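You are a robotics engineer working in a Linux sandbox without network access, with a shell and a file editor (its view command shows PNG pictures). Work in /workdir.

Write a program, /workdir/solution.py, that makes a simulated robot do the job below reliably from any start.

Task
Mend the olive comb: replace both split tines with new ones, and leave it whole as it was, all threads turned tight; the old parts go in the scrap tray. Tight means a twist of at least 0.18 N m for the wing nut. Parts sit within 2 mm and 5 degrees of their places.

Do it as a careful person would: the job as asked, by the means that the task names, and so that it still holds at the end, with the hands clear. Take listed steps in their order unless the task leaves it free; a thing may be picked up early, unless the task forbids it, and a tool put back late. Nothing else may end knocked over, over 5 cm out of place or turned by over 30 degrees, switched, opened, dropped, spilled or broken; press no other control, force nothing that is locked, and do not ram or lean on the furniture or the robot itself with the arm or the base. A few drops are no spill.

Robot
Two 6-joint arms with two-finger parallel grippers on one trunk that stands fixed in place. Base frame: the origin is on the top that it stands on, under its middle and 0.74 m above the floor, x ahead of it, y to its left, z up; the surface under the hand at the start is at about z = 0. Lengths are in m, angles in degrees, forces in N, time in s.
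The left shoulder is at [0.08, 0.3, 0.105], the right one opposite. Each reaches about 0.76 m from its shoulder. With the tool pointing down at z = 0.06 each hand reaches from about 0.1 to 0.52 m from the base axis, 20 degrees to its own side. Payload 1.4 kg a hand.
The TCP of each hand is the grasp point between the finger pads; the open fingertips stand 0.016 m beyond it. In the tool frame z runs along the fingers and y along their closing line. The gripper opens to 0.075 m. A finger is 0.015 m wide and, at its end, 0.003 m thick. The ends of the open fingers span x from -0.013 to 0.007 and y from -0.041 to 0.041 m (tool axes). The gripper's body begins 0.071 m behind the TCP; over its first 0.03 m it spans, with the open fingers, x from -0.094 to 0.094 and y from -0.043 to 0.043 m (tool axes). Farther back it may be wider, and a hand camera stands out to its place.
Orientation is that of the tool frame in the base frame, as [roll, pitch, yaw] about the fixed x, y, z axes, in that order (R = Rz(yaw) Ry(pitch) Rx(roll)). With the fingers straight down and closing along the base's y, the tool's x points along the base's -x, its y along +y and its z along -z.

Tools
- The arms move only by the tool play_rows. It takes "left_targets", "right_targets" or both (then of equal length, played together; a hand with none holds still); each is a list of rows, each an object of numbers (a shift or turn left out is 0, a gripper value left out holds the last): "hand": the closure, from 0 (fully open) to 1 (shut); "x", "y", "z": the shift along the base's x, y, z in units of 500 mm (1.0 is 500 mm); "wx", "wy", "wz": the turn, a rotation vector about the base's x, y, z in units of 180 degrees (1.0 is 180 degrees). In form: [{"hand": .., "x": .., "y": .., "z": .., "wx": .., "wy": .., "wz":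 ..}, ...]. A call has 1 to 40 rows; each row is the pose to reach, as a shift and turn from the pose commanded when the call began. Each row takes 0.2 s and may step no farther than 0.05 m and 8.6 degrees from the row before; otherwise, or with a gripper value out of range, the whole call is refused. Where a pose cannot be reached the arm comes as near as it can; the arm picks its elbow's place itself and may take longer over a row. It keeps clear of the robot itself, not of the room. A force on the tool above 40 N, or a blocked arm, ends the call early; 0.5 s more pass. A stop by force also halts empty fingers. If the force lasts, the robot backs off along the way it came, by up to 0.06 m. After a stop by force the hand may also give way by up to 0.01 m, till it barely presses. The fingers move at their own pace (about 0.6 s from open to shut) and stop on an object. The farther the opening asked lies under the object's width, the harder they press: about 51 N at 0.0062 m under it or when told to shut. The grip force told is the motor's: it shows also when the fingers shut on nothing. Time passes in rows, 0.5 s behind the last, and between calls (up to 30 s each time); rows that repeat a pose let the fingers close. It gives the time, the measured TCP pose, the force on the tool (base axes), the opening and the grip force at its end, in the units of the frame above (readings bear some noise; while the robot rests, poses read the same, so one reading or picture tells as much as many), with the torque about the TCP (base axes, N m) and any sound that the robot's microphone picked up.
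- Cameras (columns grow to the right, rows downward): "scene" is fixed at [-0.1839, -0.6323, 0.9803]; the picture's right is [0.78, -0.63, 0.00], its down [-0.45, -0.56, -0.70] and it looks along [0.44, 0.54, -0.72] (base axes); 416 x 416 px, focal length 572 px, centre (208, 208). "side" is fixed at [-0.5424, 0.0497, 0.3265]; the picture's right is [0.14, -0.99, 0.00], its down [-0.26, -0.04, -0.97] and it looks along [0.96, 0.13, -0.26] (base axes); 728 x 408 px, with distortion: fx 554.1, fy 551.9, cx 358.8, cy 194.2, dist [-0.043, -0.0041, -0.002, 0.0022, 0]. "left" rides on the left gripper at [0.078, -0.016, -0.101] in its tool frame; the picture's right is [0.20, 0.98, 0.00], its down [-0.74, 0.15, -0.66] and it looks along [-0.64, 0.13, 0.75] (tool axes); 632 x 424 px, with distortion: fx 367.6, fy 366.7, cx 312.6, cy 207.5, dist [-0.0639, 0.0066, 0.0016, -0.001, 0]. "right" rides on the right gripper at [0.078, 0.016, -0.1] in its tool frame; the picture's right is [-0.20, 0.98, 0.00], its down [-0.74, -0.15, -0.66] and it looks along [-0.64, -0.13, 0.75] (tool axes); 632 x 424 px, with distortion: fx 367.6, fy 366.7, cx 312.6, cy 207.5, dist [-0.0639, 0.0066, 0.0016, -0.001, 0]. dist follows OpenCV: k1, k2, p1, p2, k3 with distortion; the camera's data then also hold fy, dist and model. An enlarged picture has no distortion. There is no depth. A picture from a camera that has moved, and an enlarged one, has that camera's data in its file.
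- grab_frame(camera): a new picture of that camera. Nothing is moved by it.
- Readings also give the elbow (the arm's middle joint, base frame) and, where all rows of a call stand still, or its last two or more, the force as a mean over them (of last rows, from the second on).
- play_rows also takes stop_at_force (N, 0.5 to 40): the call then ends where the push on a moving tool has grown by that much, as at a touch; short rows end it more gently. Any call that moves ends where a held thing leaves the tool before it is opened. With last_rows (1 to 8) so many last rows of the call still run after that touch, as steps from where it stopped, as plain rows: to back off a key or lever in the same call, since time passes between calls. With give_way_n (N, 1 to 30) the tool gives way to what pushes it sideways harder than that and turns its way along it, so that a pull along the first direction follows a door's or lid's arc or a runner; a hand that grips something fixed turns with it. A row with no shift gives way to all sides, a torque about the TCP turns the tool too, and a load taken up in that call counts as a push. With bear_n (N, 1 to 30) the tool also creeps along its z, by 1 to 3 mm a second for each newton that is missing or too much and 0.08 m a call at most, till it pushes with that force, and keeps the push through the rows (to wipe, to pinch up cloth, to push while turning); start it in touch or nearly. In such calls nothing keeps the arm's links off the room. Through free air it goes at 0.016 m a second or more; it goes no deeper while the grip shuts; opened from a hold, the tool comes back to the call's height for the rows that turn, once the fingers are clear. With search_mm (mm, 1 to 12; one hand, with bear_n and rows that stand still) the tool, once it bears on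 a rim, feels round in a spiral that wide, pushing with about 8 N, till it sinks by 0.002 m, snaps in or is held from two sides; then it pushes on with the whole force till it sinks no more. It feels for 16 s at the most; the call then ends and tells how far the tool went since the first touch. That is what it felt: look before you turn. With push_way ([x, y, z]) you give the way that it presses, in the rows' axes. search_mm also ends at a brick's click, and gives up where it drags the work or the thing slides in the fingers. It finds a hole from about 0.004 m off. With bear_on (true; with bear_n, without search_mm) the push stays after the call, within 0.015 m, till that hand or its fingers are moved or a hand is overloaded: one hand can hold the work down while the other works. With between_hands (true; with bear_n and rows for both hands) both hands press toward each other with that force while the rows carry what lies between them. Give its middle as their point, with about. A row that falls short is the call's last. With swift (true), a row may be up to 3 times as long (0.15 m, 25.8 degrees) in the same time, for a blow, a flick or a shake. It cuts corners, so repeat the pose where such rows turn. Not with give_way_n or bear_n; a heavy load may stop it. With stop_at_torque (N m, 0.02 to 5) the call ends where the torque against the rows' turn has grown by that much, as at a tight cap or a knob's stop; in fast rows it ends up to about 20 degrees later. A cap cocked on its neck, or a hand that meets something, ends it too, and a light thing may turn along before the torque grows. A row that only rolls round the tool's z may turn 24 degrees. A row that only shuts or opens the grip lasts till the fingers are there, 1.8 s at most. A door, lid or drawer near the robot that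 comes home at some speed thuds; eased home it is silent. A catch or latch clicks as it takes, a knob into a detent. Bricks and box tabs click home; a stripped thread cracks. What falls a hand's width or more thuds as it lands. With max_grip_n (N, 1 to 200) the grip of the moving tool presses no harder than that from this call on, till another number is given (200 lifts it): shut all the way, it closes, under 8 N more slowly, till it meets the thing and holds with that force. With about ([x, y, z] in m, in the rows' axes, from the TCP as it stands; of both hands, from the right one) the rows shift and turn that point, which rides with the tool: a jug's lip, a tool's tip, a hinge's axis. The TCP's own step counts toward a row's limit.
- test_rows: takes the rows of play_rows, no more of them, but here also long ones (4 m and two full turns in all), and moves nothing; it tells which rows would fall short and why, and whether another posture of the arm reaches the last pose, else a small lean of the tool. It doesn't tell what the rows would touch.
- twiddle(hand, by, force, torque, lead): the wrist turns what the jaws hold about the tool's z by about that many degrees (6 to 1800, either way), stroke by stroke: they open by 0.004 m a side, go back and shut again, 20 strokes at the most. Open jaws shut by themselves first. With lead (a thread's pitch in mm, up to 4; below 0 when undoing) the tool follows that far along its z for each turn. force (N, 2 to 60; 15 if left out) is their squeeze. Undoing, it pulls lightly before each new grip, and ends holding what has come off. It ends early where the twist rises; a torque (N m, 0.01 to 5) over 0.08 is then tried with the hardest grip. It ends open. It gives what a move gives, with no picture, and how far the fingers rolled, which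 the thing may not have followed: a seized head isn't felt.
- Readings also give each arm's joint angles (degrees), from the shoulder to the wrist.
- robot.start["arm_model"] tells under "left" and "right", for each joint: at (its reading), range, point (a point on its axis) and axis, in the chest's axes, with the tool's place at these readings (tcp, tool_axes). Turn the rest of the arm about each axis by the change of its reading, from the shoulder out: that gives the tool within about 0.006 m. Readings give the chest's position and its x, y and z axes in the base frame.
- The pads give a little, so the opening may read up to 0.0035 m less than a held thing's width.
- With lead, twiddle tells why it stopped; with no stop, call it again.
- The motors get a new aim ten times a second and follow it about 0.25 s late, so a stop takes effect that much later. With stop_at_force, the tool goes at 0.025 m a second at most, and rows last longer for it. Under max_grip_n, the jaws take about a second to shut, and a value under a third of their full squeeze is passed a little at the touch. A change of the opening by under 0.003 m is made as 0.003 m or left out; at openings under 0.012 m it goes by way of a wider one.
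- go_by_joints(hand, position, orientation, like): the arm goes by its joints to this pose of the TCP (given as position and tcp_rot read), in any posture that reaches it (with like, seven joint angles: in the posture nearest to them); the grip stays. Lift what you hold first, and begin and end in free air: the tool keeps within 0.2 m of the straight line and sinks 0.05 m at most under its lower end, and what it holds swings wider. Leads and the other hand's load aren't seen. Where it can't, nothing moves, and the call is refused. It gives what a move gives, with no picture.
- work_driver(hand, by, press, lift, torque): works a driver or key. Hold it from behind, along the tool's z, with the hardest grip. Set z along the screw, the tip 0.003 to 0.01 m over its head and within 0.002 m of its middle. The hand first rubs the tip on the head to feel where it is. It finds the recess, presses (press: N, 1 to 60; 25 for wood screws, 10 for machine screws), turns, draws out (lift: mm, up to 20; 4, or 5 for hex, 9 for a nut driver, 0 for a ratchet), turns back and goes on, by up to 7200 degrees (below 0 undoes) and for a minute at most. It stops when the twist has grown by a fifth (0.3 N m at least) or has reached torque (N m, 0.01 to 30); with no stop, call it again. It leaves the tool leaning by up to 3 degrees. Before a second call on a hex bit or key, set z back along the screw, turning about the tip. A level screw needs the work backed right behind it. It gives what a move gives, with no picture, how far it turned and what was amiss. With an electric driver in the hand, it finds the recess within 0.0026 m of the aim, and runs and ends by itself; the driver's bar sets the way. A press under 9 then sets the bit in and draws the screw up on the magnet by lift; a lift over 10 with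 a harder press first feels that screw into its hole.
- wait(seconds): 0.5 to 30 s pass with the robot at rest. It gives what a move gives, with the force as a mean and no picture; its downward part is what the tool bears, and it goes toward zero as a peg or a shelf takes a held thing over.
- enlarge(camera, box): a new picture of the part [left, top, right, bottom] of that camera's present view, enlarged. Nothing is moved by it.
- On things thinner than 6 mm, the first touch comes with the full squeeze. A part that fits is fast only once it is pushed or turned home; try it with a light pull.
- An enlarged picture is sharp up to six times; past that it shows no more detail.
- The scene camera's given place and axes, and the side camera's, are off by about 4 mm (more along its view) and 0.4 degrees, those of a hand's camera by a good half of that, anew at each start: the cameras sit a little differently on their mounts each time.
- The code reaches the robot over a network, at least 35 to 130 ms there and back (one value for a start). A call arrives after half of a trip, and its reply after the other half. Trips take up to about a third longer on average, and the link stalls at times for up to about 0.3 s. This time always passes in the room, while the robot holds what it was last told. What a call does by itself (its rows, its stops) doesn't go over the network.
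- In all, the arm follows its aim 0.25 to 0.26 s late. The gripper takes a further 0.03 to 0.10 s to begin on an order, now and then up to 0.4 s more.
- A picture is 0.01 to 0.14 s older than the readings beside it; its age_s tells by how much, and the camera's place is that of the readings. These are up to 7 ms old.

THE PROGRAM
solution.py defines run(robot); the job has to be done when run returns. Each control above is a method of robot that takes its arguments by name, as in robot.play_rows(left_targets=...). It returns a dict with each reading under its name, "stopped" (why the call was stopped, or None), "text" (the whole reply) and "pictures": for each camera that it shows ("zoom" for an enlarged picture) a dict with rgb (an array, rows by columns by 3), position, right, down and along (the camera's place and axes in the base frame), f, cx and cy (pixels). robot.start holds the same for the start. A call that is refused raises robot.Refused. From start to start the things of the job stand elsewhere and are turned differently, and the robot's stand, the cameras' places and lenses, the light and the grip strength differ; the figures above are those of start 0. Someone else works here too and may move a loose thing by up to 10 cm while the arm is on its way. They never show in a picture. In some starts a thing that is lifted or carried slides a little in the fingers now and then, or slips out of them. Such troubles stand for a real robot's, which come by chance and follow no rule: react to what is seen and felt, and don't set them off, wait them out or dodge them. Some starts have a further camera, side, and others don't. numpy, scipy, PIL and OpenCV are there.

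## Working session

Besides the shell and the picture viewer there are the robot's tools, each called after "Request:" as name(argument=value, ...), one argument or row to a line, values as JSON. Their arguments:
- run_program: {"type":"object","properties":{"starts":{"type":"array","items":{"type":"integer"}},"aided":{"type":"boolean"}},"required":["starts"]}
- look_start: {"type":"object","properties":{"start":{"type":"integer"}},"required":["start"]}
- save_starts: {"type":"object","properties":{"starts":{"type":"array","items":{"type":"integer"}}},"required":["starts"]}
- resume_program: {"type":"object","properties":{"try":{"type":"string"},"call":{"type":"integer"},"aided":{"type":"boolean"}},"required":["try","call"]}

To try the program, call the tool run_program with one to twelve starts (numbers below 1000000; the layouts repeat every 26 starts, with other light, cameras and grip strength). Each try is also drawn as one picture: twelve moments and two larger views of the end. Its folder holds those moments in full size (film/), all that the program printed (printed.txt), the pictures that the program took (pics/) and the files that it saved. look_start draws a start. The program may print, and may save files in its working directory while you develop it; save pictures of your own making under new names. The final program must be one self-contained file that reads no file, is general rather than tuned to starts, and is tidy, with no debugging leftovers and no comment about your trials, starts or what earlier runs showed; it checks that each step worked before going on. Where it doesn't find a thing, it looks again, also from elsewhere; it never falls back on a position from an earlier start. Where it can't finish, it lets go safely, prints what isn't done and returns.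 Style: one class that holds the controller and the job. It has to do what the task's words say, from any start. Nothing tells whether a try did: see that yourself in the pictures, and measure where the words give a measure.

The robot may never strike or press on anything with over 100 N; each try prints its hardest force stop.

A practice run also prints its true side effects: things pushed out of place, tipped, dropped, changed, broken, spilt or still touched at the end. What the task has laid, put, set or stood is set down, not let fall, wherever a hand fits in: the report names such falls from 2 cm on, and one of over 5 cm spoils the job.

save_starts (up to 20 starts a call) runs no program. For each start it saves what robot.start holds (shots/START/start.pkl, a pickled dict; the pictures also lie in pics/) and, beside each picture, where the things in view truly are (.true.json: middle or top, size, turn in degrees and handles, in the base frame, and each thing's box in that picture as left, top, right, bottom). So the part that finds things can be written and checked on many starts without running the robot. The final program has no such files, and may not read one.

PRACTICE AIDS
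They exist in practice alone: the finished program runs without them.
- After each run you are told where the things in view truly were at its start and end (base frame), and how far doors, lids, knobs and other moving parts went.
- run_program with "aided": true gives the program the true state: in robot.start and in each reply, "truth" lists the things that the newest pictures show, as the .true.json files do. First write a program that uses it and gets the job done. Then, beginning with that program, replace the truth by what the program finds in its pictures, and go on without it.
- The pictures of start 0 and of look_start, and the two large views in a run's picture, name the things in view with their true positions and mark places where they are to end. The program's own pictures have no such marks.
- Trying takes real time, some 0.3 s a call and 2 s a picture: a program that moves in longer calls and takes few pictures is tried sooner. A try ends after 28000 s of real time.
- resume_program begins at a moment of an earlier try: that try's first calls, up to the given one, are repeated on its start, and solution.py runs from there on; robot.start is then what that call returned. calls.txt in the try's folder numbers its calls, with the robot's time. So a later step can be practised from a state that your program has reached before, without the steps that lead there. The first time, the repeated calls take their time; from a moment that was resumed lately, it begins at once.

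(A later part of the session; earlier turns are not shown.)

```bash
cd /workdir && wc -l src/*.py && cat src/f_job.py
```

```text
   268 src/a_geom.py
   207 src/b_shapes.py
   379 src/c_vision.py
   406 src/d_robot.py
   347 src/e_sight.py
   741 src/f_job.py
  2348 total

    # ---- carrying

    def table_outline(self):
        """The part of the table that is sure to be there: what lies between the things on it."""
        marks = [self.corners(name)[:, :2] for name in ("comb", "block", "tray")]
        marks += [apply(self.pose("leaflet"), [(-210, -97, 0), (210, -97, 0)])[:, :2],
                  [(0, 0), (60, 300), (60, -300)]]
        return Delaunay(np.vstack(marks))

    def table_spots(self, name, rests=None):
        """Poses and costs for laying a part on a free bit of table, near the comb."""
        table, comb = self.table_outline(), self.pose("comb")[:2, 3]
        rests = self.handling(name).rest @ HALF_TURNS if rests is None else rests
        x, y, yaw = np.random.default_rng(0).uniform([80, -400, 0], [520, 400, 360], (3000, 3)).T
        poses = planar(x, y + self.home[1, 3], yaw)[:, None] @ rests
        rim = self.shape(name).spheres
        rim = rim[::len(rim) // 40 + 1]
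        points = apply(poses[:, 0], rim[:, :3])
        inside = np.all([table.find_simplex(points[..., :2] + shift) >= 0
                         for shift in ((20, 0), (-20, 0), (0, 20), (0, -20))], (0, 2))
        gaps = self.gaps(points, rim[:, 3] + 30, [name]) + 30
        good = inside & (gaps > 25)
        costs = norm(poses[:, 0, :2, 3] - comb, axis=1) / 150 + (60 - gaps) / 8
        worse = (lean_of(rests) - lean_of(rests[0])) ** 2 / 200 + (rests - rests[0])[:, 2, 3] / 2
        costs = costs[:, None] + worse
        return poses[good].reshape(-1, 4, 4), costs[good].ravel()

    def tray_spots(self):
        """Poses and costs for a tine that lies in the tray, or slants with its peg on the floor."""
        x, y, yaw, slant, roll = self.rng.uniform([-35, -50, 0, 0, 0], [35, 50, 360, 60, 360],
                                                  (150000, 5)).T
        poses = planar(x, y, yaw) @ spin("y", 90 - slant) @ move(z=-40) @ spin("z", roll)
        spheres = np.array([(0, 0, 3, 4), (0, 0, 16, 8.5), (0, 0, 90, 2.5)])
        points = apply(poses, spheres[:, :3])
        poses[:, 2, 3] += TRAY_FLOOR + 2 - (points[..., 2] - spheres[:, 3]).min(1)
        fallen = points[:, 0] + 85 * spin("z", yaw)[:, :3, 0]
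        spare = ([54, 69] - np.abs(np.hstack([points, fallen[:, None]])[..., :2])).min((1, 2))
        good = (spare > 3) & (np.abs(poses[:, 2, 1]) < 0.55)
        costs = (slant / 20) ** 2 + 15 / (np.abs(spare) + 1) + 4 * np.abs(poses[:, 2, 1])
        poses, costs = flatten(self.pose("tray")) @ poses[good], costs[good]
        kept = np.zeros(len(poses), bool)
        for hand in SIDES:
            for grip in HANDLING["split"].grips:
                kept[np.flatnonzero(self.reach(hand, poses @ grip) > 3)[:900]] = True
        return poses[kept], costs[kept]

    def comb_spots(self, name, x, z):
        """Poses and costs for a part in its place; a tine is best seen from beside the row."""
        turns = self.handling(name).turns
        costs = np.clip(5 - 8 * np.abs(turns[:, 1, 0]), 0, 5) * (self.things[name].kind == "tine")
        return flatten(self.pose("comb")) @ move(x, 0, z) @ turns, costs

    def lift_for(self, name, base, grip):
        """How far above its place on base a part is brought or taken away."""
        if base in (None, "tray"):
            return self.handling(name).lift
        over_tine = TINE_LENGTH + 17 - (grip @ NIP)[2, 3]
        return {"bar": 84, "nut": NUT_LIFT}.get(self.things[name].kind, over_tine)

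    def plan_carry(self, name, base=None, spots=None, hands=SIDES, grips=None, margin=0):
        """The hand and grip with which a part can be both taken and put on one of the spots."""
        thing, handling, best = self.things[name], self.handling(name), Record(cost=np.inf)
        terms = handling.opening, np.mean(handling.widths), [name], 1.5, margin + 1
        starts = self.level(name) @ handling.turns
        for hand in hands:
            for rank, grip in enumerate(grips or handling.grips):
                cost = 0.3 * min(rank, 10) + 5 * (not self.arms[hand].calibrated)
                takes = starts @ grip
                askew = 30 * takes[:, 2, 1] ** 2
                lifts = [self.lift_for(name, parent, grip) for parent in (thing.parent, base)]
                index, more = self.choose(hand, takes, askew, lifts[0], *terms)
                if cost + more < best.cost:
                    cost += more
                    if spots:
                        cost += self.choose(hand, spots[0] @ grip, spots[1], lifts[1], *terms)[1]
                    if cost < best.cost:
                        best = Record(cost=cost, hand=hand, turn=handling.turns[index], grip=grip)
                        best.rank = rank  # DEV
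        return best if np.isfinite(best.cost) else None

    def approach(self, hand, base, place, lift, opening=None):
        """Bring the tool, or the part that it holds, over its place on base, by sight."""
        in_view = bool(base)
        for turn in range(5):
            target = self.tool_for(hand, self.pose(base) @ place)
            above = move(z=lift) @ target
            if self.reach(hand, np.array([target, above])).min() < -0.5:
                break
            if turn and is_near(self.pose(hand), above, 12, 4):
                self.settle(hand, above, 4)
                return target
            self.travel(hand, above, opening)
            if self.children(hand):
                self.see_held(hand)
            if in_view and not self.see(hand, self.root(base)):
                in_view = False
                self.peek(hand, self.root(base))
        raise RuntimeError(f"the {hand} hand cannot get into place")

    def grips(self, hand, name):
        """Shut the fingers; tells whether they stop at the width of this part."""
        self.grip(hand, 0)
        least, most = self.handling(name).widths
        self.note("closed on", name, self.opening(hand))  # DEV
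        return least < self.opening(hand) < most

    def close_on(self, hand, name):
        if not self.grips(hand, name):
            raise RuntimeError(f"the fingers do not hold the {name}")

    def take(self, name, plan):
        thing, hand, opening = self.things[name], plan.hand, self.handling(name).opening
        place, lift = plan.turn @ plan.grip, self.lift_for(name, thing.parent, plan.grip)
        self.note("pick", name, hand, "cost %.1f rank %d" % (plan.cost, plan.rank))  # DEV
        target = self.approach(hand, name, place, lift, opening)
        if thing.hold:  # a fallen part is taken with the fingertips down on the table
            tips = apply(self.level(name) @ place, hand_spheres(hand, opening)[:, :3])
            target = move(z=-np.clip(tips[:, 2].min(), 0, 4)) @ target
        self.slide(hand, target)
        self.settle(hand, target, 1)
        self.close_on(hand, name)
        self.attach(name, hand, self.pose(name) @ plan.turn)
        self.slide(hand, move(z=lift) @ target, 14)
        self.close_on(hand, name)
        if thing.hold:
            self.see_held(hand)

    def pick(self, name, base, spots, hands=SIDES, grips=None):
        """Take a part so that it can go on one of spots(); gives the hand that holds it."""
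        thing = self.things[name]

        def planner(margin):
            return self.plan_carry(name, base, spots(), hands, grips, margin)

        if thing.parent not in SIDES:
            movable = thing.hold or base and (thing.parent is None or base == "tray")
            plan = self.arrange(planner, name if movable else None)
            if not plan:
                raise RuntimeError(f"no way to carry the {name}")
            self.take(name, plan)
        return thing.parent

    def relay(self, name, planner):
        """Lay a part on the table where planner(margin) has a plan; tells whether there is room."""
        thing, handling = self.things[name], self.handling(name)
        before = thing.parent, thing.place, thing.rest
        poses, costs = self.table_spots(name, handling.rest[None])
        grips = [grip for grip in handling.grips if self.plan_carry(name, grips=[grip])]
        for pose in poses[np.argsort(costs)[:120]] if grips else ():
            turned = pose @ handling.turns
            spots = turned, 30 * turned[:, 2, 1] ** 2
            plan = self.plan_carry(name, None, spots, grips=grips)
            self.put(name, None, pose)
            onward, (thing.parent, thing.place, thing.rest) = plan and planner(3), before
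            if onward:
                self.note("relay", name)  # DEV
                self.take_up(plan.hand)
                self.take(name, plan)
                self.lay_down(plan.hand, None, spots)
                return True
        return False

    def bring(self, hand, base, spots):
        """Bring the part held over the best of the spots; gives that spot's place on base."""
        name, = self.children(hand)
        thing, grip = self.things[name], inv(self.things[name].place)
        lift = self.lift_for(name, base, grip)
        index, _ = self.choose(hand, spots[0] @ grip, spots[1], lift, self.handling(name).opening,
                               self.opening(hand), need=0.3, margin=-1)
        if index is None:
            raise RuntimeError(f"no way to put the {name} in place")
        self.note("put", name, "lean %.0f" % lean_of(spots[0][index]), "cost %.1f" % spots[1][index])  # DEV
        place = thing.seats[base] = inv(self.level(base) if base else EYE) @ spots[0][index]
        self.approach(hand, base, place, lift)
        self.close_on(hand, name)
        return place

    def tool_for(self, hand, pose):
        """The tool's pose with the part that it holds, or else itself, at pose."""
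        for name in self.children(hand):
            return pose @ inv(self.things[name].place)
        return pose

    def release(self, hand, base, place):
        name, = self.children(hand)
        lift = self.lift_for(name, base, inv(self.things[name].place))
        way = self.posture(hand, line(self.pose(hand), move(z=lift) @ self.pose(hand)))
        self.play(hand, self.joints(hand)[None])
        self.grip(hand, self.handling(name).opening)
        self.put(name, base, place)
        self.play(hand, way)

    def lay_down(self, hand, base, spots):
        place = self.bring(hand, base, spots)
        self.slide(hand, move(z=-2.5) @ self.tool_for(hand, self.pose(base) @ place), 12)
        self.release(hand, base, place)

    def hover(self, hand, place, tolerance):
        """Bring the part held to rest at a place over the comb, true to the picture.

        It comes from above each time, so that the joints' play is taken up for the way on down.
        Gives the trim of the joints' commands that makes up for their friction there.
        """
        name, = self.children(hand)
        ends = np.outer([-60, 60], [name == "bar", 0, 0])
        trim = np.zeros(6)
        for turn in range(10):
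            target = self.tool_for(hand, self.pose("comb") @ place)
            poses = move(z=np.array([8, 5, 2.5, 0.8, 0])) @ target
            way = self.posture(hand, np.vstack([line(self.pose(hand), poses[0], 12), poses]))
            self.play(hand, way, trim=trim)
            if self.pose(hand)[2, 3] > target[2, 3] + 8:
                raise RuntimeError(f"the {name} is held up on its way down")
            trim = (trim + 0.6 * (way[-1] - self.joints(hand))).clip(-0.7, 0.7)
            if turn % 3 == 0:
                self.see_held(hand)
            self.see(hand, "comb") or self.lose("comb")
            miss = apply(inv(self.pose("comb")) @ self.pose(name), ends) - apply(place, ends)
            self.note("hover", miss.round(1).ravel()[:6 if name == "bar" else 3])  # DEV
            if norm(miss * [1, 1, 0.15], axis=1).max() < tolerance * (1 + turn / 10):
                break
        return trim + 0.4 * (way[-1] - self.joints(hand))

    def sinks(self, hand, height, trim):
        """Go straight down to a height; gives how far above it the hand stays."""
        goal = move(z=height - self.pose(hand)[2, 3]) @ self.pose(hand)
        self.slide(hand, goal, 4, trim)
        self.note("sinks", difference(self.pose(hand), goal).round(1), self.state[hand + "_ft_force"])  # DEV
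        return self.pose(hand)[2, 3] - height

    def plug_in(self, hand, place):
        """Lower the peg of the tine held into its hole; tells whether it went home."""
        name, = self.children(hand)
        bias = np.zeros(3)
        for attempt in range(6):
            aside = bias + np.r_[self.rng.normal(0, 0.3 * max(attempt - 1, 0), 2), PEG + 4.5]
            trim = self.hover(hand, move(*aside) @ place, 0.5)
            home = self.tool_for(hand, self.pose("comb") @ move(*bias) @ place)[2, 3]
            if self.sinks(hand, home + 6.5, trim) < 3 and self.sinks(hand, home - 3, trim) < 6:
                return True
            # A peg that stands on the rim shows how far off its range from the camera was judged.
            self.see_held(hand)
            self.see(hand, "comb")
            foot, eye = ((inv(self.pose("comb")) @ pose)[:3, 3]
                         for pose in (self.pose(name), self.pose(hand) @ self.arms[hand].mount))
            above = foot[2] - place[2, 3] - PEG
            if abs(above) < 3.5:
                bias = (foot - eye) * above / (foot - eye)[2]
            self.note("bias", (foot - place[:3, 3]).round(1), bias.round(1))  # DEV
        return False

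    def slip_on(self, hand, place):
        """Lower the bar over the tines, wiggling it while it stands on the studs; as plug_in."""
        trim = self.hover(hand, move(z=52) @ place, 1.2)
        seat = self.pose("comb") @ place
        home, studs = self.tool_for(hand, seat)[2, 3], STUD_TOP - BAR_SEAT
        beats = np.arange(25) * np.pi / 12
        for _ in range(8):
            if self.sinks(hand, home + studs - 9, trim) < 4.5 and self.sinks(hand, home + 5, trim) < 6:
                self.sinks(hand, home - 3, trim)
                self.see_held(hand)
                ends = apply(inv(seat) @ self.pose("bar"), np.outer(STUD_PLACES, [1, 0, 0]))
                self.note("ends", ends[:, 2])  # DEV
                if ends[:, 2].max() < studs - 6:
                    return True
            waves = np.sin(np.outer([2, 3, 4], beats) + self.rng.uniform(0, 7, (3, 1)))
            shakes = planar(*waves * np.abs(np.sin(beats / 2)) ** 0.5 * [[3], [3], [2.2]])
            way = self.tool_for(hand, move(z=studs - 2) @ seat @ shakes)
            self.follow(hand, way, press=3)
            self.note("wiggled", self.pose(hand)[2, 3] - home)  # DEV
        return False

    # ---- turning nuts

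    def stroke_merits(self, hand, name, x, tilt):
        """For each middle direction of a half turn, the least room that the hand has in it."""
        heights = np.array([[NUT_SEAT], [STUD_TOP], [NUT_SEAT + NUT_LIFT]])
        stud = flatten(self.pose("comb")) @ move(x)
< truncated lines 288-441 >
...   if nut.place[2, 3] + angle * PITCH / 360 < THREAD_END - 0.9:
                self.turn(plan.hand, name, start, angle, -180, HOLD_DOWN if firm else 4)
                continue
            end = self.turn(plan.hand, name, start, angle)
            if self.comes_off(plan.hand, name, end):
                return self.slide(plan.hand, move(z=NUT_LIFT - 7) @ end)
            self.follow(plan.hand, self.way_back(name, end, -180), NUT_OPENING)
        raise RuntimeError(f"the {name} does not come off")

    def start_thread(self, name, x):
        """Set a nut on its stud and turn it until the thread holds it."""
        plan = self.prepare_strokes(name, x)
        hand = self.pick(name, "comb", lambda: None, [plan.hand], [plan.grip])
        for _ in range(4):
            place = move(x, 0, THREAD_END) @ spin("z", plan.middle + 90 - yaw_of(self.pose("comb")))
            self.approach(hand, "comb", place, NUT_LIFT - 8)
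            trim = self.hover(hand, move(z=5) @ place, 1.0)
            start = self.tool_for(hand, self.pose("comb") @ place)
            if self.sinks(hand, start[2, 3] - 3, trim) > 6:
                raise RuntimeError(f"the {name} does not go onto its stud")
            self.things[name].parent, self.things[name].place = "comb", place
            end = self.turn(hand, name, start, -184)
            if not self.comes_off(hand, name, end):
                return self.follow(hand, self.way_back(name, end, 180), NUT_OPENING)
            self.slide(hand, move(z=NUT_LIFT - 7) @ end)
        raise RuntimeError(f"the {name} does not take its thread")

    def do_up(self, name, tight):
        """Turn a nut down until it is tight, or else until it is just short of the bar."""
        nut, plan = self.things[name], None
        for _ in range(22):
            if not plan or not self.still_fits(name, plan):
                plan = self.prepare_strokes(name, nut.place[0, 3])
            firm = tight and nut.place[2, 3] < NUT_SEAT + 1.4
            start, angle = self.grip_nut(name, plan, -1, firm)
            free = (NUT_SEAT + 0.3 - nut.place[2, 3]) * 360 / PITCH
            if not tight and free > angle:
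                return self.turn(plan.hand, name, start, min(free, -1), 0)
            if not firm:
                self.turn(plan.hand, name, start, angle, 180)
            elif self.tighten(plan.hand, name, start, angle):
                return None
        raise RuntimeError(f"the {name} does not get tight")

    # ---- sliding the comb

    def slides_freely(self, goal):
        way, filling = line(self.level("comb"), goal, 25, 12), self.shape("comb").spheres[::7]
        way = np.vstack([[self.level("comb")], way])
        gaps = self.gaps(apply(way, filling[:, :3]), filling[:, 3], self.family("comb"))
        return gaps[1:].min() > min(gaps[0], 8)

    def plan_slide(self, goal):
        """The hand and the grip on the comb's head with which it can be slid to goal, if any."""
        way = line(self.level("comb"), goal, 25, 12)
        x, yaw, tilt = grid([-110, 110], [0, 180], [0, 15, 30])
        grips, best = move(x) @ spin("z", yaw) @ grip_pose(16, tilt), Record(cost=np.inf)
        for hand in SIDES:
            joints = self.posture(hand, np.vstack([way, move(z=[55]) @ goal])[:, None] @ grips)
            costs = np.where(self.room(hand, joints).min(0) > 2, 0 if self.arms[hand].calibrated else 5, np.inf)
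            for index in np.flatnonzero(np.isfinite(costs)):
                if self.clearance(hand, joints[:, index], 62, self.family("comb")).min() < 4:
                    costs[index] = np.inf
            index, cost = self.choose(hand, self.level("comb") @ grips, costs, 55, 62)
            if cost < best.cost:
                best = Record(cost=cost, hand=hand, grip=grips[index])
        return best if np.isfinite(best.cost) else None

    def slide_comb(self, goal):
        plan = self.slides_freely(goal) and self.plan_slide(goal)
        if not plan:
            raise RuntimeError("no way to slide the comb")
        hand = plan.hand
        self.take_up(hand)
        self.slide(hand, self.approach(hand, "comb", plan.grip, 55, 62))
        self.grip(hand, 0)
        if not 44 < self.opening(hand) < 51:
            raise RuntimeError("the fingers did not close rightly on the comb")
        way = line(self.level("comb"), goal, 8, 3) @ inv(self.level("comb")) @ self.pose("comb")
        self.follow(hand, move(z=1) @ way @ plan.grip)
        self.things["comb"].place = way[-1]
        self.grip(hand, 62)
        self.slide(hand, move(z=55) @ self.pose(hand))
        self.see(hand, "comb")

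    def shift_comb(self, planner):
        """Slide the comb as little as it takes for planner(margin) to have a plan, if that helps."""
        comb, here = self.things["comb"], self.level("comb")
        shifts = self.rng.normal(0, [1, 1, 0.4], (300, 3))
        shifts *= (np.geomspace(15, 180, 300) / norm(shifts * [1, 1, 2.5], axis=1))[:, None]
        before, table = comb.place, self.table_outline()
        for x, y, yaw in shifts:
            goal = move(x, y) @ here @ spin("z", yaw)
            ends = apply(goal, [(-80, 0, 0), (80, 0, 0)])[:, :2]
            if (table.find_simplex(ends) >= 0).all() and self.slides_freely(goal):
                comb.place = goal
                plan, comb.place = planner(1.5), before
                if plan and self.plan_slide(goal):
                    self.note("slide comb by", np.round([x, y, yaw]))  # DEV
                    self.slide_comb(goal)
                    return True
        return False

    def arrange(self, planner, part=None):
        """A plan from planner(margin) whose hand is ready; to get one, move the part or the comb."""
        for _ in range(6):
            plan = planner(0)
            if plan:
                exact = self.arms[plan.hand].calibrated
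                self.take_up(plan.hand)
                if exact:
                    return plan
            elif not (part and self.relay(part, planner) or self.shift_comb(planner)):
                break
        return None

    def plan_work(self, margin):
        """The plan for the first nut, if both nuts can be turned and the bar can be lifted."""
        plans = [self.plan_strokes(name, x, 0.5 + margin) for name, x in zip(NUTS, STUD_PLACES)]
        handling = HANDLING["bar"]
        takes = (self.level("bar") @ handling.turns[:, None] @ handling.grips).reshape(-1, 4, 4)
        handy = all(plans) and any(self.choose(hand, takes, np.zeros(len(takes)), 90, handling.opening,
                                               skip=["bar", *NUTS])[1] < 8 for hand in SIDES)
        return plans[0] if handy else None

    # ---- the job

    def survey(self):
        self.find("leaflet", "comb", "block", "tray")
        self.home = self.level("comb")
        plans = [self.plan_strokes(name, x) for name, x in zip(NUTS, STUD_PLACES)]
        hands = [plan.hand for plan in plans if plan] + ["left" if self.home[1, 3] > 0 else "right"]
        self.take_up(hands[0])
        self.inspect(hands[0], "leaflet")
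        self.leaflet_doubt = 8
        worst = sorted(self.orange, key=lambda name: np.mean(self.orange[name]))
        self.note("orange", [(name, len(v), round(float(np.mean(v)), 2)) for name, v in self.orange.items()])  # DEV
        self.split = {name: self.things[name].place[0, 3] for name in worst[:2]}
        for name in self.split:
            self.things[name].kind = "split"

    def lay_aside(self, name):
        thing = self.things[name]
        if thing.kind == "nut" and thing.parent == "comb":
            self.undo(name)
        if thing.parent is not None:
            hand = self.pick(name, None, lambda: self.table_spots(name))
            self.lay_down(hand, None, self.table_spots(name))

    def scrap(self, name):
        if self.things[name].parent != "tray":
            spots = self.tray_spots()
            self.lay_down(self.pick(name, "tray", lambda: spots), "tray", spots)

    def fit(self, name, x, z, lower):
        """Take a part to its place in the comb, and put it in with lower(hand, place)."""
        if self.things[name].parent != "comb":
            hand = self.pick(name, "comb", lambda: self.comb_spots(name, x, z))
            place = self.bring(hand, "comb", self.comb_spots(name, x, z))
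            if not lower(hand, place):
                raise RuntimeError(f"the {name} does not go into its place")
            self.release(hand, "comb", place)
            if not self.sits(hand, name):
                self.lose(name)

    def fit_nut(self, name, x, tight):
        nut = self.things[name]
        if nut.parent == "comb" and nut.place[2, 3] > THREAD_END - 0.3:
            self.lay_aside(name)
        if nut.parent != "comb":
            self.start_thread(name, x)
        self.do_up(name, tight)

    def return_comb(self):
        if not is_near(self.home @ move(58), self.level("comb") @ move(58), 35, 20):
            self.slide_comb(self.home)

    def steps(self):
        """The job as its steps in order: what each is called, and the call that does it."""
        yield "find the parts", self.survey
        yield "set the comb within reach", self.arrange, self.plan_work
        for name in (*NUTS, "bar"):
            yield f"take off the {name}", self.lay_aside, name
        for name in self.split:
            yield f"scrap split {name}", self.scrap, name
        for name, x in zip(SPARES, self.split.values()):
            yield f"fit the {name}", self.fit, name, x, TINE_SEAT, self.plug_in
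        yield "fit the bar", self.fit, "bar", 0, BAR_SEAT, self.slip_on
        # The bar rests on the tines' collars and would tip under one tight nut.
        yield f"run down the {NUTS[0]}", self.fit_nut, NUTS[0], STUD_PLACES[0], False
        for name, x in zip(NUTS[::-1], STUD_PLACES[::-1]):
            yield f"tighten the {name}", self.fit_nut, name, x, True
        yield "put the comb back in its place", self.return_comb

    def lies_rightly(self, name):
        """Whether a loose part lies the right way up on the table; its pose is then made true."""
        handling = HANDLING[self.things[name].kind]
        for pose in self.pose(name) @ handling.turns:
            true = flatten(pose @ inv(handling.rest)) @ handling.rest
            if is_near(pose, true, 5, 11):
                self.put(name, None, true)
                return True
        return False

    def lies_free(self, name):
        spheres = moved(self.pose(name), self.shape(name).spheres)
        return self.gaps(spheres[None, :, :3], spheres[:, 3], [name])[0] > 12 and self.plan_carry(name)

    def plan_rescue(self, name, margin=0):
        """Choose a way to hold a fallen part; gives the plan for taking it so, if there is one."""
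        thing = self.things[name]
        for thing.hold in FALLEN[thing.kind]:
            plan = self.plan_carry(name, None, self.table_spots(name), margin=margin)
            if plan:
                return plan
        thing.hold = None
        return None

    def retrieve(self, hand, name):
        """Find a part that has gone astray, and see to it that it lies free and the right way up."""
        thing = self.things[name]
        for _ in range(5):
            if thing.hold:
                self.lost[name], thing.hold = self.pose(name), None
            if not self.seek(hand, name):
                if thing.kind != "split":
                    raise RuntimeError(f"cannot find the {name}")
                print(f"The split {name} fell and is not on the table; it is hard to see in the tray.")
                self.put(name, "tray", move(z=TRAY_FLOOR) @ LYING)
            if thing.parent:
                return
            rightly = self.lies_rightly(name)
            self.note("fallen", name, rightly, "z %.0f lean %.0f" % (self.pose(name)[2, 3], lean_of(self.pose(name))))  # DEV
            if rightly and (self.lies_free(name) or not self.plan_rescue(name)):
                return
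            if not self.arrange(partial(self.plan_rescue, name)):
                raise RuntimeError(f"the {name} has fallen where it cannot be gripped")
            spots = partial(self.table_spots, name, thing.hold.goals)
            hand = self.pick(name, None, spots)
            self.lay_down(hand, None, spots())
        raise RuntimeError(f"the {name} cannot be laid the right way up")

    def free_hand(self, hand):
        """Raise a hand off the work, with its part only if it still holds that."""
        for name in self.children(hand):
            if not self.grips(hand, name) and not self.see_held(hand):
                self.lost[name], thing = self.pose(name), self.things[name]
                thing.parent = thing.place = thing.hold = None
        if not self.children(hand):
            self.grip(hand, min(self.opening(hand) + 10, WIDEST))
        self.rise(hand)

    def recover(self, again):
        """Get the hands free after a mishap, and find what has gone astray."""
        working = [hand for hand in SIDES if not self.arms[hand].parked]
        for hand in working:
            self.free_hand(hand)
        for hand in SIDES:
            if again and hand not in working:
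                self.park(hand, 80)
        for name in [name for name in self.lost if self.things[name].kind not in HANDLING]:
            self.find(name)
            del self.lost[name]
        for hand in working:
            for name in self.children(hand):
                if again or name in NUTS or self.lost:
                    self.lay_down(hand, None, self.table_spots(name))
        for name in list(self.lost):
            hand = max(SIDES, key=lambda hand: (self.arms[hand].calibrated, hand in working))
            self.take_up(hand)
            self.retrieve(hand, name)
            del self.lost[name]

    def finish(self, hand):
        self.lost.clear()
        if not self.arms[hand].parked:
            self.free_hand(hand)
            for name in self.children(hand):
                self.lay_down(hand, None, self.table_spots(name))
            self.park(hand)

    def insist(self, step, *arguments):
        """Do a step, setting things right and trying again when it goes wrong."""
        for attempt in range(9):
            try:
                if attempt:
                    self.recover(again=attempt % 3 == 0)
                step(*arguments)
                return True
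            except (RuntimeError, self.robot.Refused) as trouble:
                print(f"Trouble: {trouble}")
                self.trouble()  # DEV
        return False

    def mend(self):
        for title, *call in self.steps():
            if self.checkpoint(title):  # DEV
                continue  # DEV
            if not self.insist(*call):
                print(f"Not done: {title}, and all that follows.")
                break
        else:
            print("The comb is mended.")
        for hand in SIDES:
            self.insist(self.finish, hand)


def run(robot):
    CombMender(robot).mend()
```

```bash
cd /workdir && sed -n 286,443p src/f_job.py
```

```text
        if some.sum() > len(DIRECTIONS) / 2:
            ends[some], lifted, shut = (
                self.clearance(hand, joints[level, some], opening, skip, False) - 1.5
                for level, opening in ((0, NUT_OPENING), (2, NUT_OPENING), (0, 16)))
            turning[some] = np.min([turning[some], lifted, shut], 0)
        return np.min([np.roll(turning, k) for k in range(-16, 17)]
                      + [np.roll(ends, k) for k in (-16, -14, 14, 16)], 0)

    def plan_strokes(self, name, x, least=0):
        """The hand, the tilt and the middle direction for half turns of a nut on the stud at x."""
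        best = None
        for hand in SIDES:
            for tilt in (0, 6, 12, 18, 24, 32):
                merits = self.stroke_merits(hand, name, x, tilt)
                index = (merits + 0.1 * (np.roll(merits, 1) + np.roll(merits, -1))).argmax()
                worth = merits[index] - tilt / 12 + 2 * self.arms[hand].calibrated
                if merits[index] > least and (not best or worth > best.worth):
                    best = Record(hand=hand, tilt=tilt, middle=DIRECTIONS[index], worth=worth,
                                  least=merits[index], grip=grip_pose(NUT_NIP, tilt))
        return best

    def prepare_strokes(self, name, x):
        plan = self.arrange(lambda margin: self.plan_strokes(name, x, margin))
        if not plan:
            raise RuntimeError(f"no room to turn the {name}")
        self.note("strokes", name, plan.hand, plan.tilt, plan.middle, "least %.1f" % plan.least)  # DEV
        return plan

    def stroke_start(self, name, plan, way, firm):
        """The tool's pose on a nut for a stroke this way (1 undoes), and the angle it can turn.

        For a firm stroke the fingers keep well off the bar and come already close to the wings.
        """
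        pose = move(z=3 * firm) @ self.pose(name)
        ahead = wrap(way * (yaw_of(pose) - plan.middle) + 18 + 6 * firm, 180) - 18 + 6 * firm
        ahead = max(ahead, -96)
        start = pose @ spin("z", plan.middle + way * ahead - yaw_of(pose))
        return start @ plan.grip, way * (96 - ahead)

    def grip_nut(self, name, plan, way, firm):
        """Look at a nut on its stud and grip it; gives the tool's pose and the stroke's angle."""
        hand, lifts = plan.hand, move(z=np.array([NUT_LIFT, 45, 65]) - 3 * firm)
        for _ in range(5):
            target, _ = self.stroke_start(name, plan, way, firm)
            if not is_near(self.pose(hand), lifts[0] @ target, 45, 25):
                reached = self.reach(hand, lifts @ target) > 2
                self.travel(hand, lifts[max(reached.sum() - 1, 0)] @ target, NUT_OPENING)
            elif not is_near(self.pose(hand), lifts[0] @ target, 9, 16):
                self.travel(hand, lifts[0] @ target, NUT_OPENING)
            if not self.nut_on_stud(self.see(hand, "comb") or self.lose("comb"), name):
                self.lose(name)
            target, angle = self.stroke_start(name, plan, way, firm)
            if is_near(self.pose(hand), lifts[0] @ target, 9, 16):
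                break
        else:
            raise RuntimeError(f"cannot get over the {name}")
        over = move(z=20) @ target
        way_down = np.vstack([line(self.pose(hand), over, 20, 16)[-2:], line(over, target, 20)])
        self.follow(hand, way_down, NUT_OPENING)
        self.settle(hand, target, 1.6)
        self.close_on(hand, name)
        return target, angle

    def screw(self, name, angles):
        """The motions that take a nut along its thread by these angles."""
        axis = self.pose(name)
        return axis @ move(z=angles * PITCH / 360) @ spin("z", angles) @ inv(axis)

    def turn(self, hand, name, start, angle, back=None, press=4):
        """Turn a gripped nut, pressing so that the comb stays; gives the tool's end pose.

        With an angle for back, the hand then lets go, rises and turns by that for the next stroke.
        """
        motions = self.screw(name, np.r_[[0] * (press // 10), eased(abs(angle) / 15) * angle])
        way = np.vstack([motions, motions[-1:]]) @ start
        presses, openings, end = [press] * len(motions) + [0], [0] * len(way), way[-1]
        if back is not None:
            away = self.way_back(name, end, back)
            way, presses = np.vstack([way, away]), presses + [0] * len(away)
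            openings += [NUT_OPENING] * len(away)
        self.follow(hand, way, openings, presses)
        self.attach(name, "comb", motions[-1] @ self.pose(name))
        return end

    def way_back(self, name, end, angle):
        """Poses that open the hand on a nut, rise over its wings and turn there by the angle."""
        top = move(z=NUT_LIFT) @ end
        back = self.screw(name, angle * eased(abs(angle) / 23)) @ top
        return np.vstack([[end, end], line(end, top, NUT_LIFT), back])

    def comes_off(self, hand, name, pose):
        """Pull lightly at a gripped nut. If it comes away it stays in the hand, else it is lowered."""
        place = self.things[name].place
        self.attach(name, hand, self.pose(name))
        free = False
        try:
            self.slide(hand, move(z=11) @ pose, 6)
            comb = self.match(self.look_at(hand, "comb"), "comb", self.level("comb"),
                              spread((4, 4, 5), (1.5, 1.5, 3)), True)
            free = comb.good and (inv(comb.pose) @ self.pose(name))[2, 3] > STUD_TOP + 3
            self.note("pull", name, "%.1f -> %.1f" % (place[2, 3], (inv(comb.pose) @ self.pose(name))[2, 3]))  # DEV
        finally:
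            self.things[name].seats["comb"] = place
            if not free:
                self.things[name].parent, self.things[name].place = "comb", place
        if not free:
            self.slide(hand, pose, 6)
        return free

    def tighten(self, hand, name, start, angle):
        """Turn a gripped nut in short steps, pressing the comb down; tells whether it got tight."""
        angles, nut, heading = np.arange(0, angle, -4.0), self.things[name], yaw_of(self.pose("comb"))
        way = self.screw(name, angles) @ start
        self.follow(hand, way[[0, 0, 0]], press=HOLD_DOWN * eased(2))
        step, twists, dragged, tight = 0, [0], 0, False
        while step < len(way) - 1 and not tight and dragged < 8:
            step = min(step + (1 if max(twists[-2:]) > 0.18 else 2), len(way) - 1)
            self.follow(hand, way[[step]], press=HOLD_DOWN)
            twists.append(self.state[hand + "_ft_torque"][2])
            if twists[-1] > 0.3 or twists[-1] > 0.2 and len(twists) % 4 == 0:
                self.see(hand, "comb")
                dragged = wrap(heading - yaw_of(self.pose("comb")))
            # The fewer readings a mean has, the more it must show. Nothing turns a sliding comb's nut.
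            twist = max(np.mean(twists[-4:]), np.mean(twists[-2:]) - 0.08, twists[-1] - 0.14)
            tight = twist > (TIGHT if dragged < 3.5 else TIGHT - 0.09)
            self.twists = getattr(self, "twists", []) + ["%.0f:%.2f" % (-angles[step], twists[-1]) + (",%.0f" % dragged if dragged > 0.5 else "")]  # DEV
        self.note("tighten", name, "z %.1f" % nut.place[2, 3], tight, *getattr(self, "twists", [])); self.twists = []  # DEV
        end = way[max(step - (twists[-1] > 0.2), 0)]
        self.follow(hand, np.array([end] * 3), press=np.linspace(HOLD_DOWN, 0, 3))
        self.attach(name, "comb", self.screw(name, min(angles[step] + dragged, 0)) @ self.pose(name))
        self.follow(hand, self.way_back(name, end, 0 if tight or dragged >= 8 else 180), NUT_OPENING)
        if dragged >= 8 and not tight:
            raise RuntimeError(f"the comb turns with the {name}")
        return tight

    def still_fits(self, name, plan):
        merits = self.stroke_merits(plan.hand, name, self.things[name].place[0, 3], plan.tilt)
        return merits[DIRECTIONS == plan.middle][0] > -1

    def undo(self, name):
        """Turn a nut off its stud; it ends in the hand."""
        nut, plan = self.things[name], None
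        for _ in range(20):
            if not plan or not self.still_fits(name, plan):
                plan = self.prepare_strokes(name, nut.place[0, 3])
            firm = nut.place[2, 3] < NUT_SEAT + 0.25
            start, angle = self.grip_nut(name, plan, 1, firm)
            if nut.place[2, 3] + angle * PITCH / 360 < THREAD_END - 0.9:
                self.turn(plan.hand, name, start, angle, -180, HOLD_DOWN if firm else 4)
                continue
            end = self.turn(plan.hand, name, start, angle)
            if self.comes_off(plan.hand, name, end):
                return self.slide(plan.hand, move(z=NUT_LIFT - 7) @ end)
            self.follow(plan.hand, self.way_back(name, end, -180), NUT_OPENING)
        raise RuntimeError(f"the {name} does not come off")

    def start_thread(self, name, x):
        """Set a nut on its stud and turn it until the thread holds it."""
```

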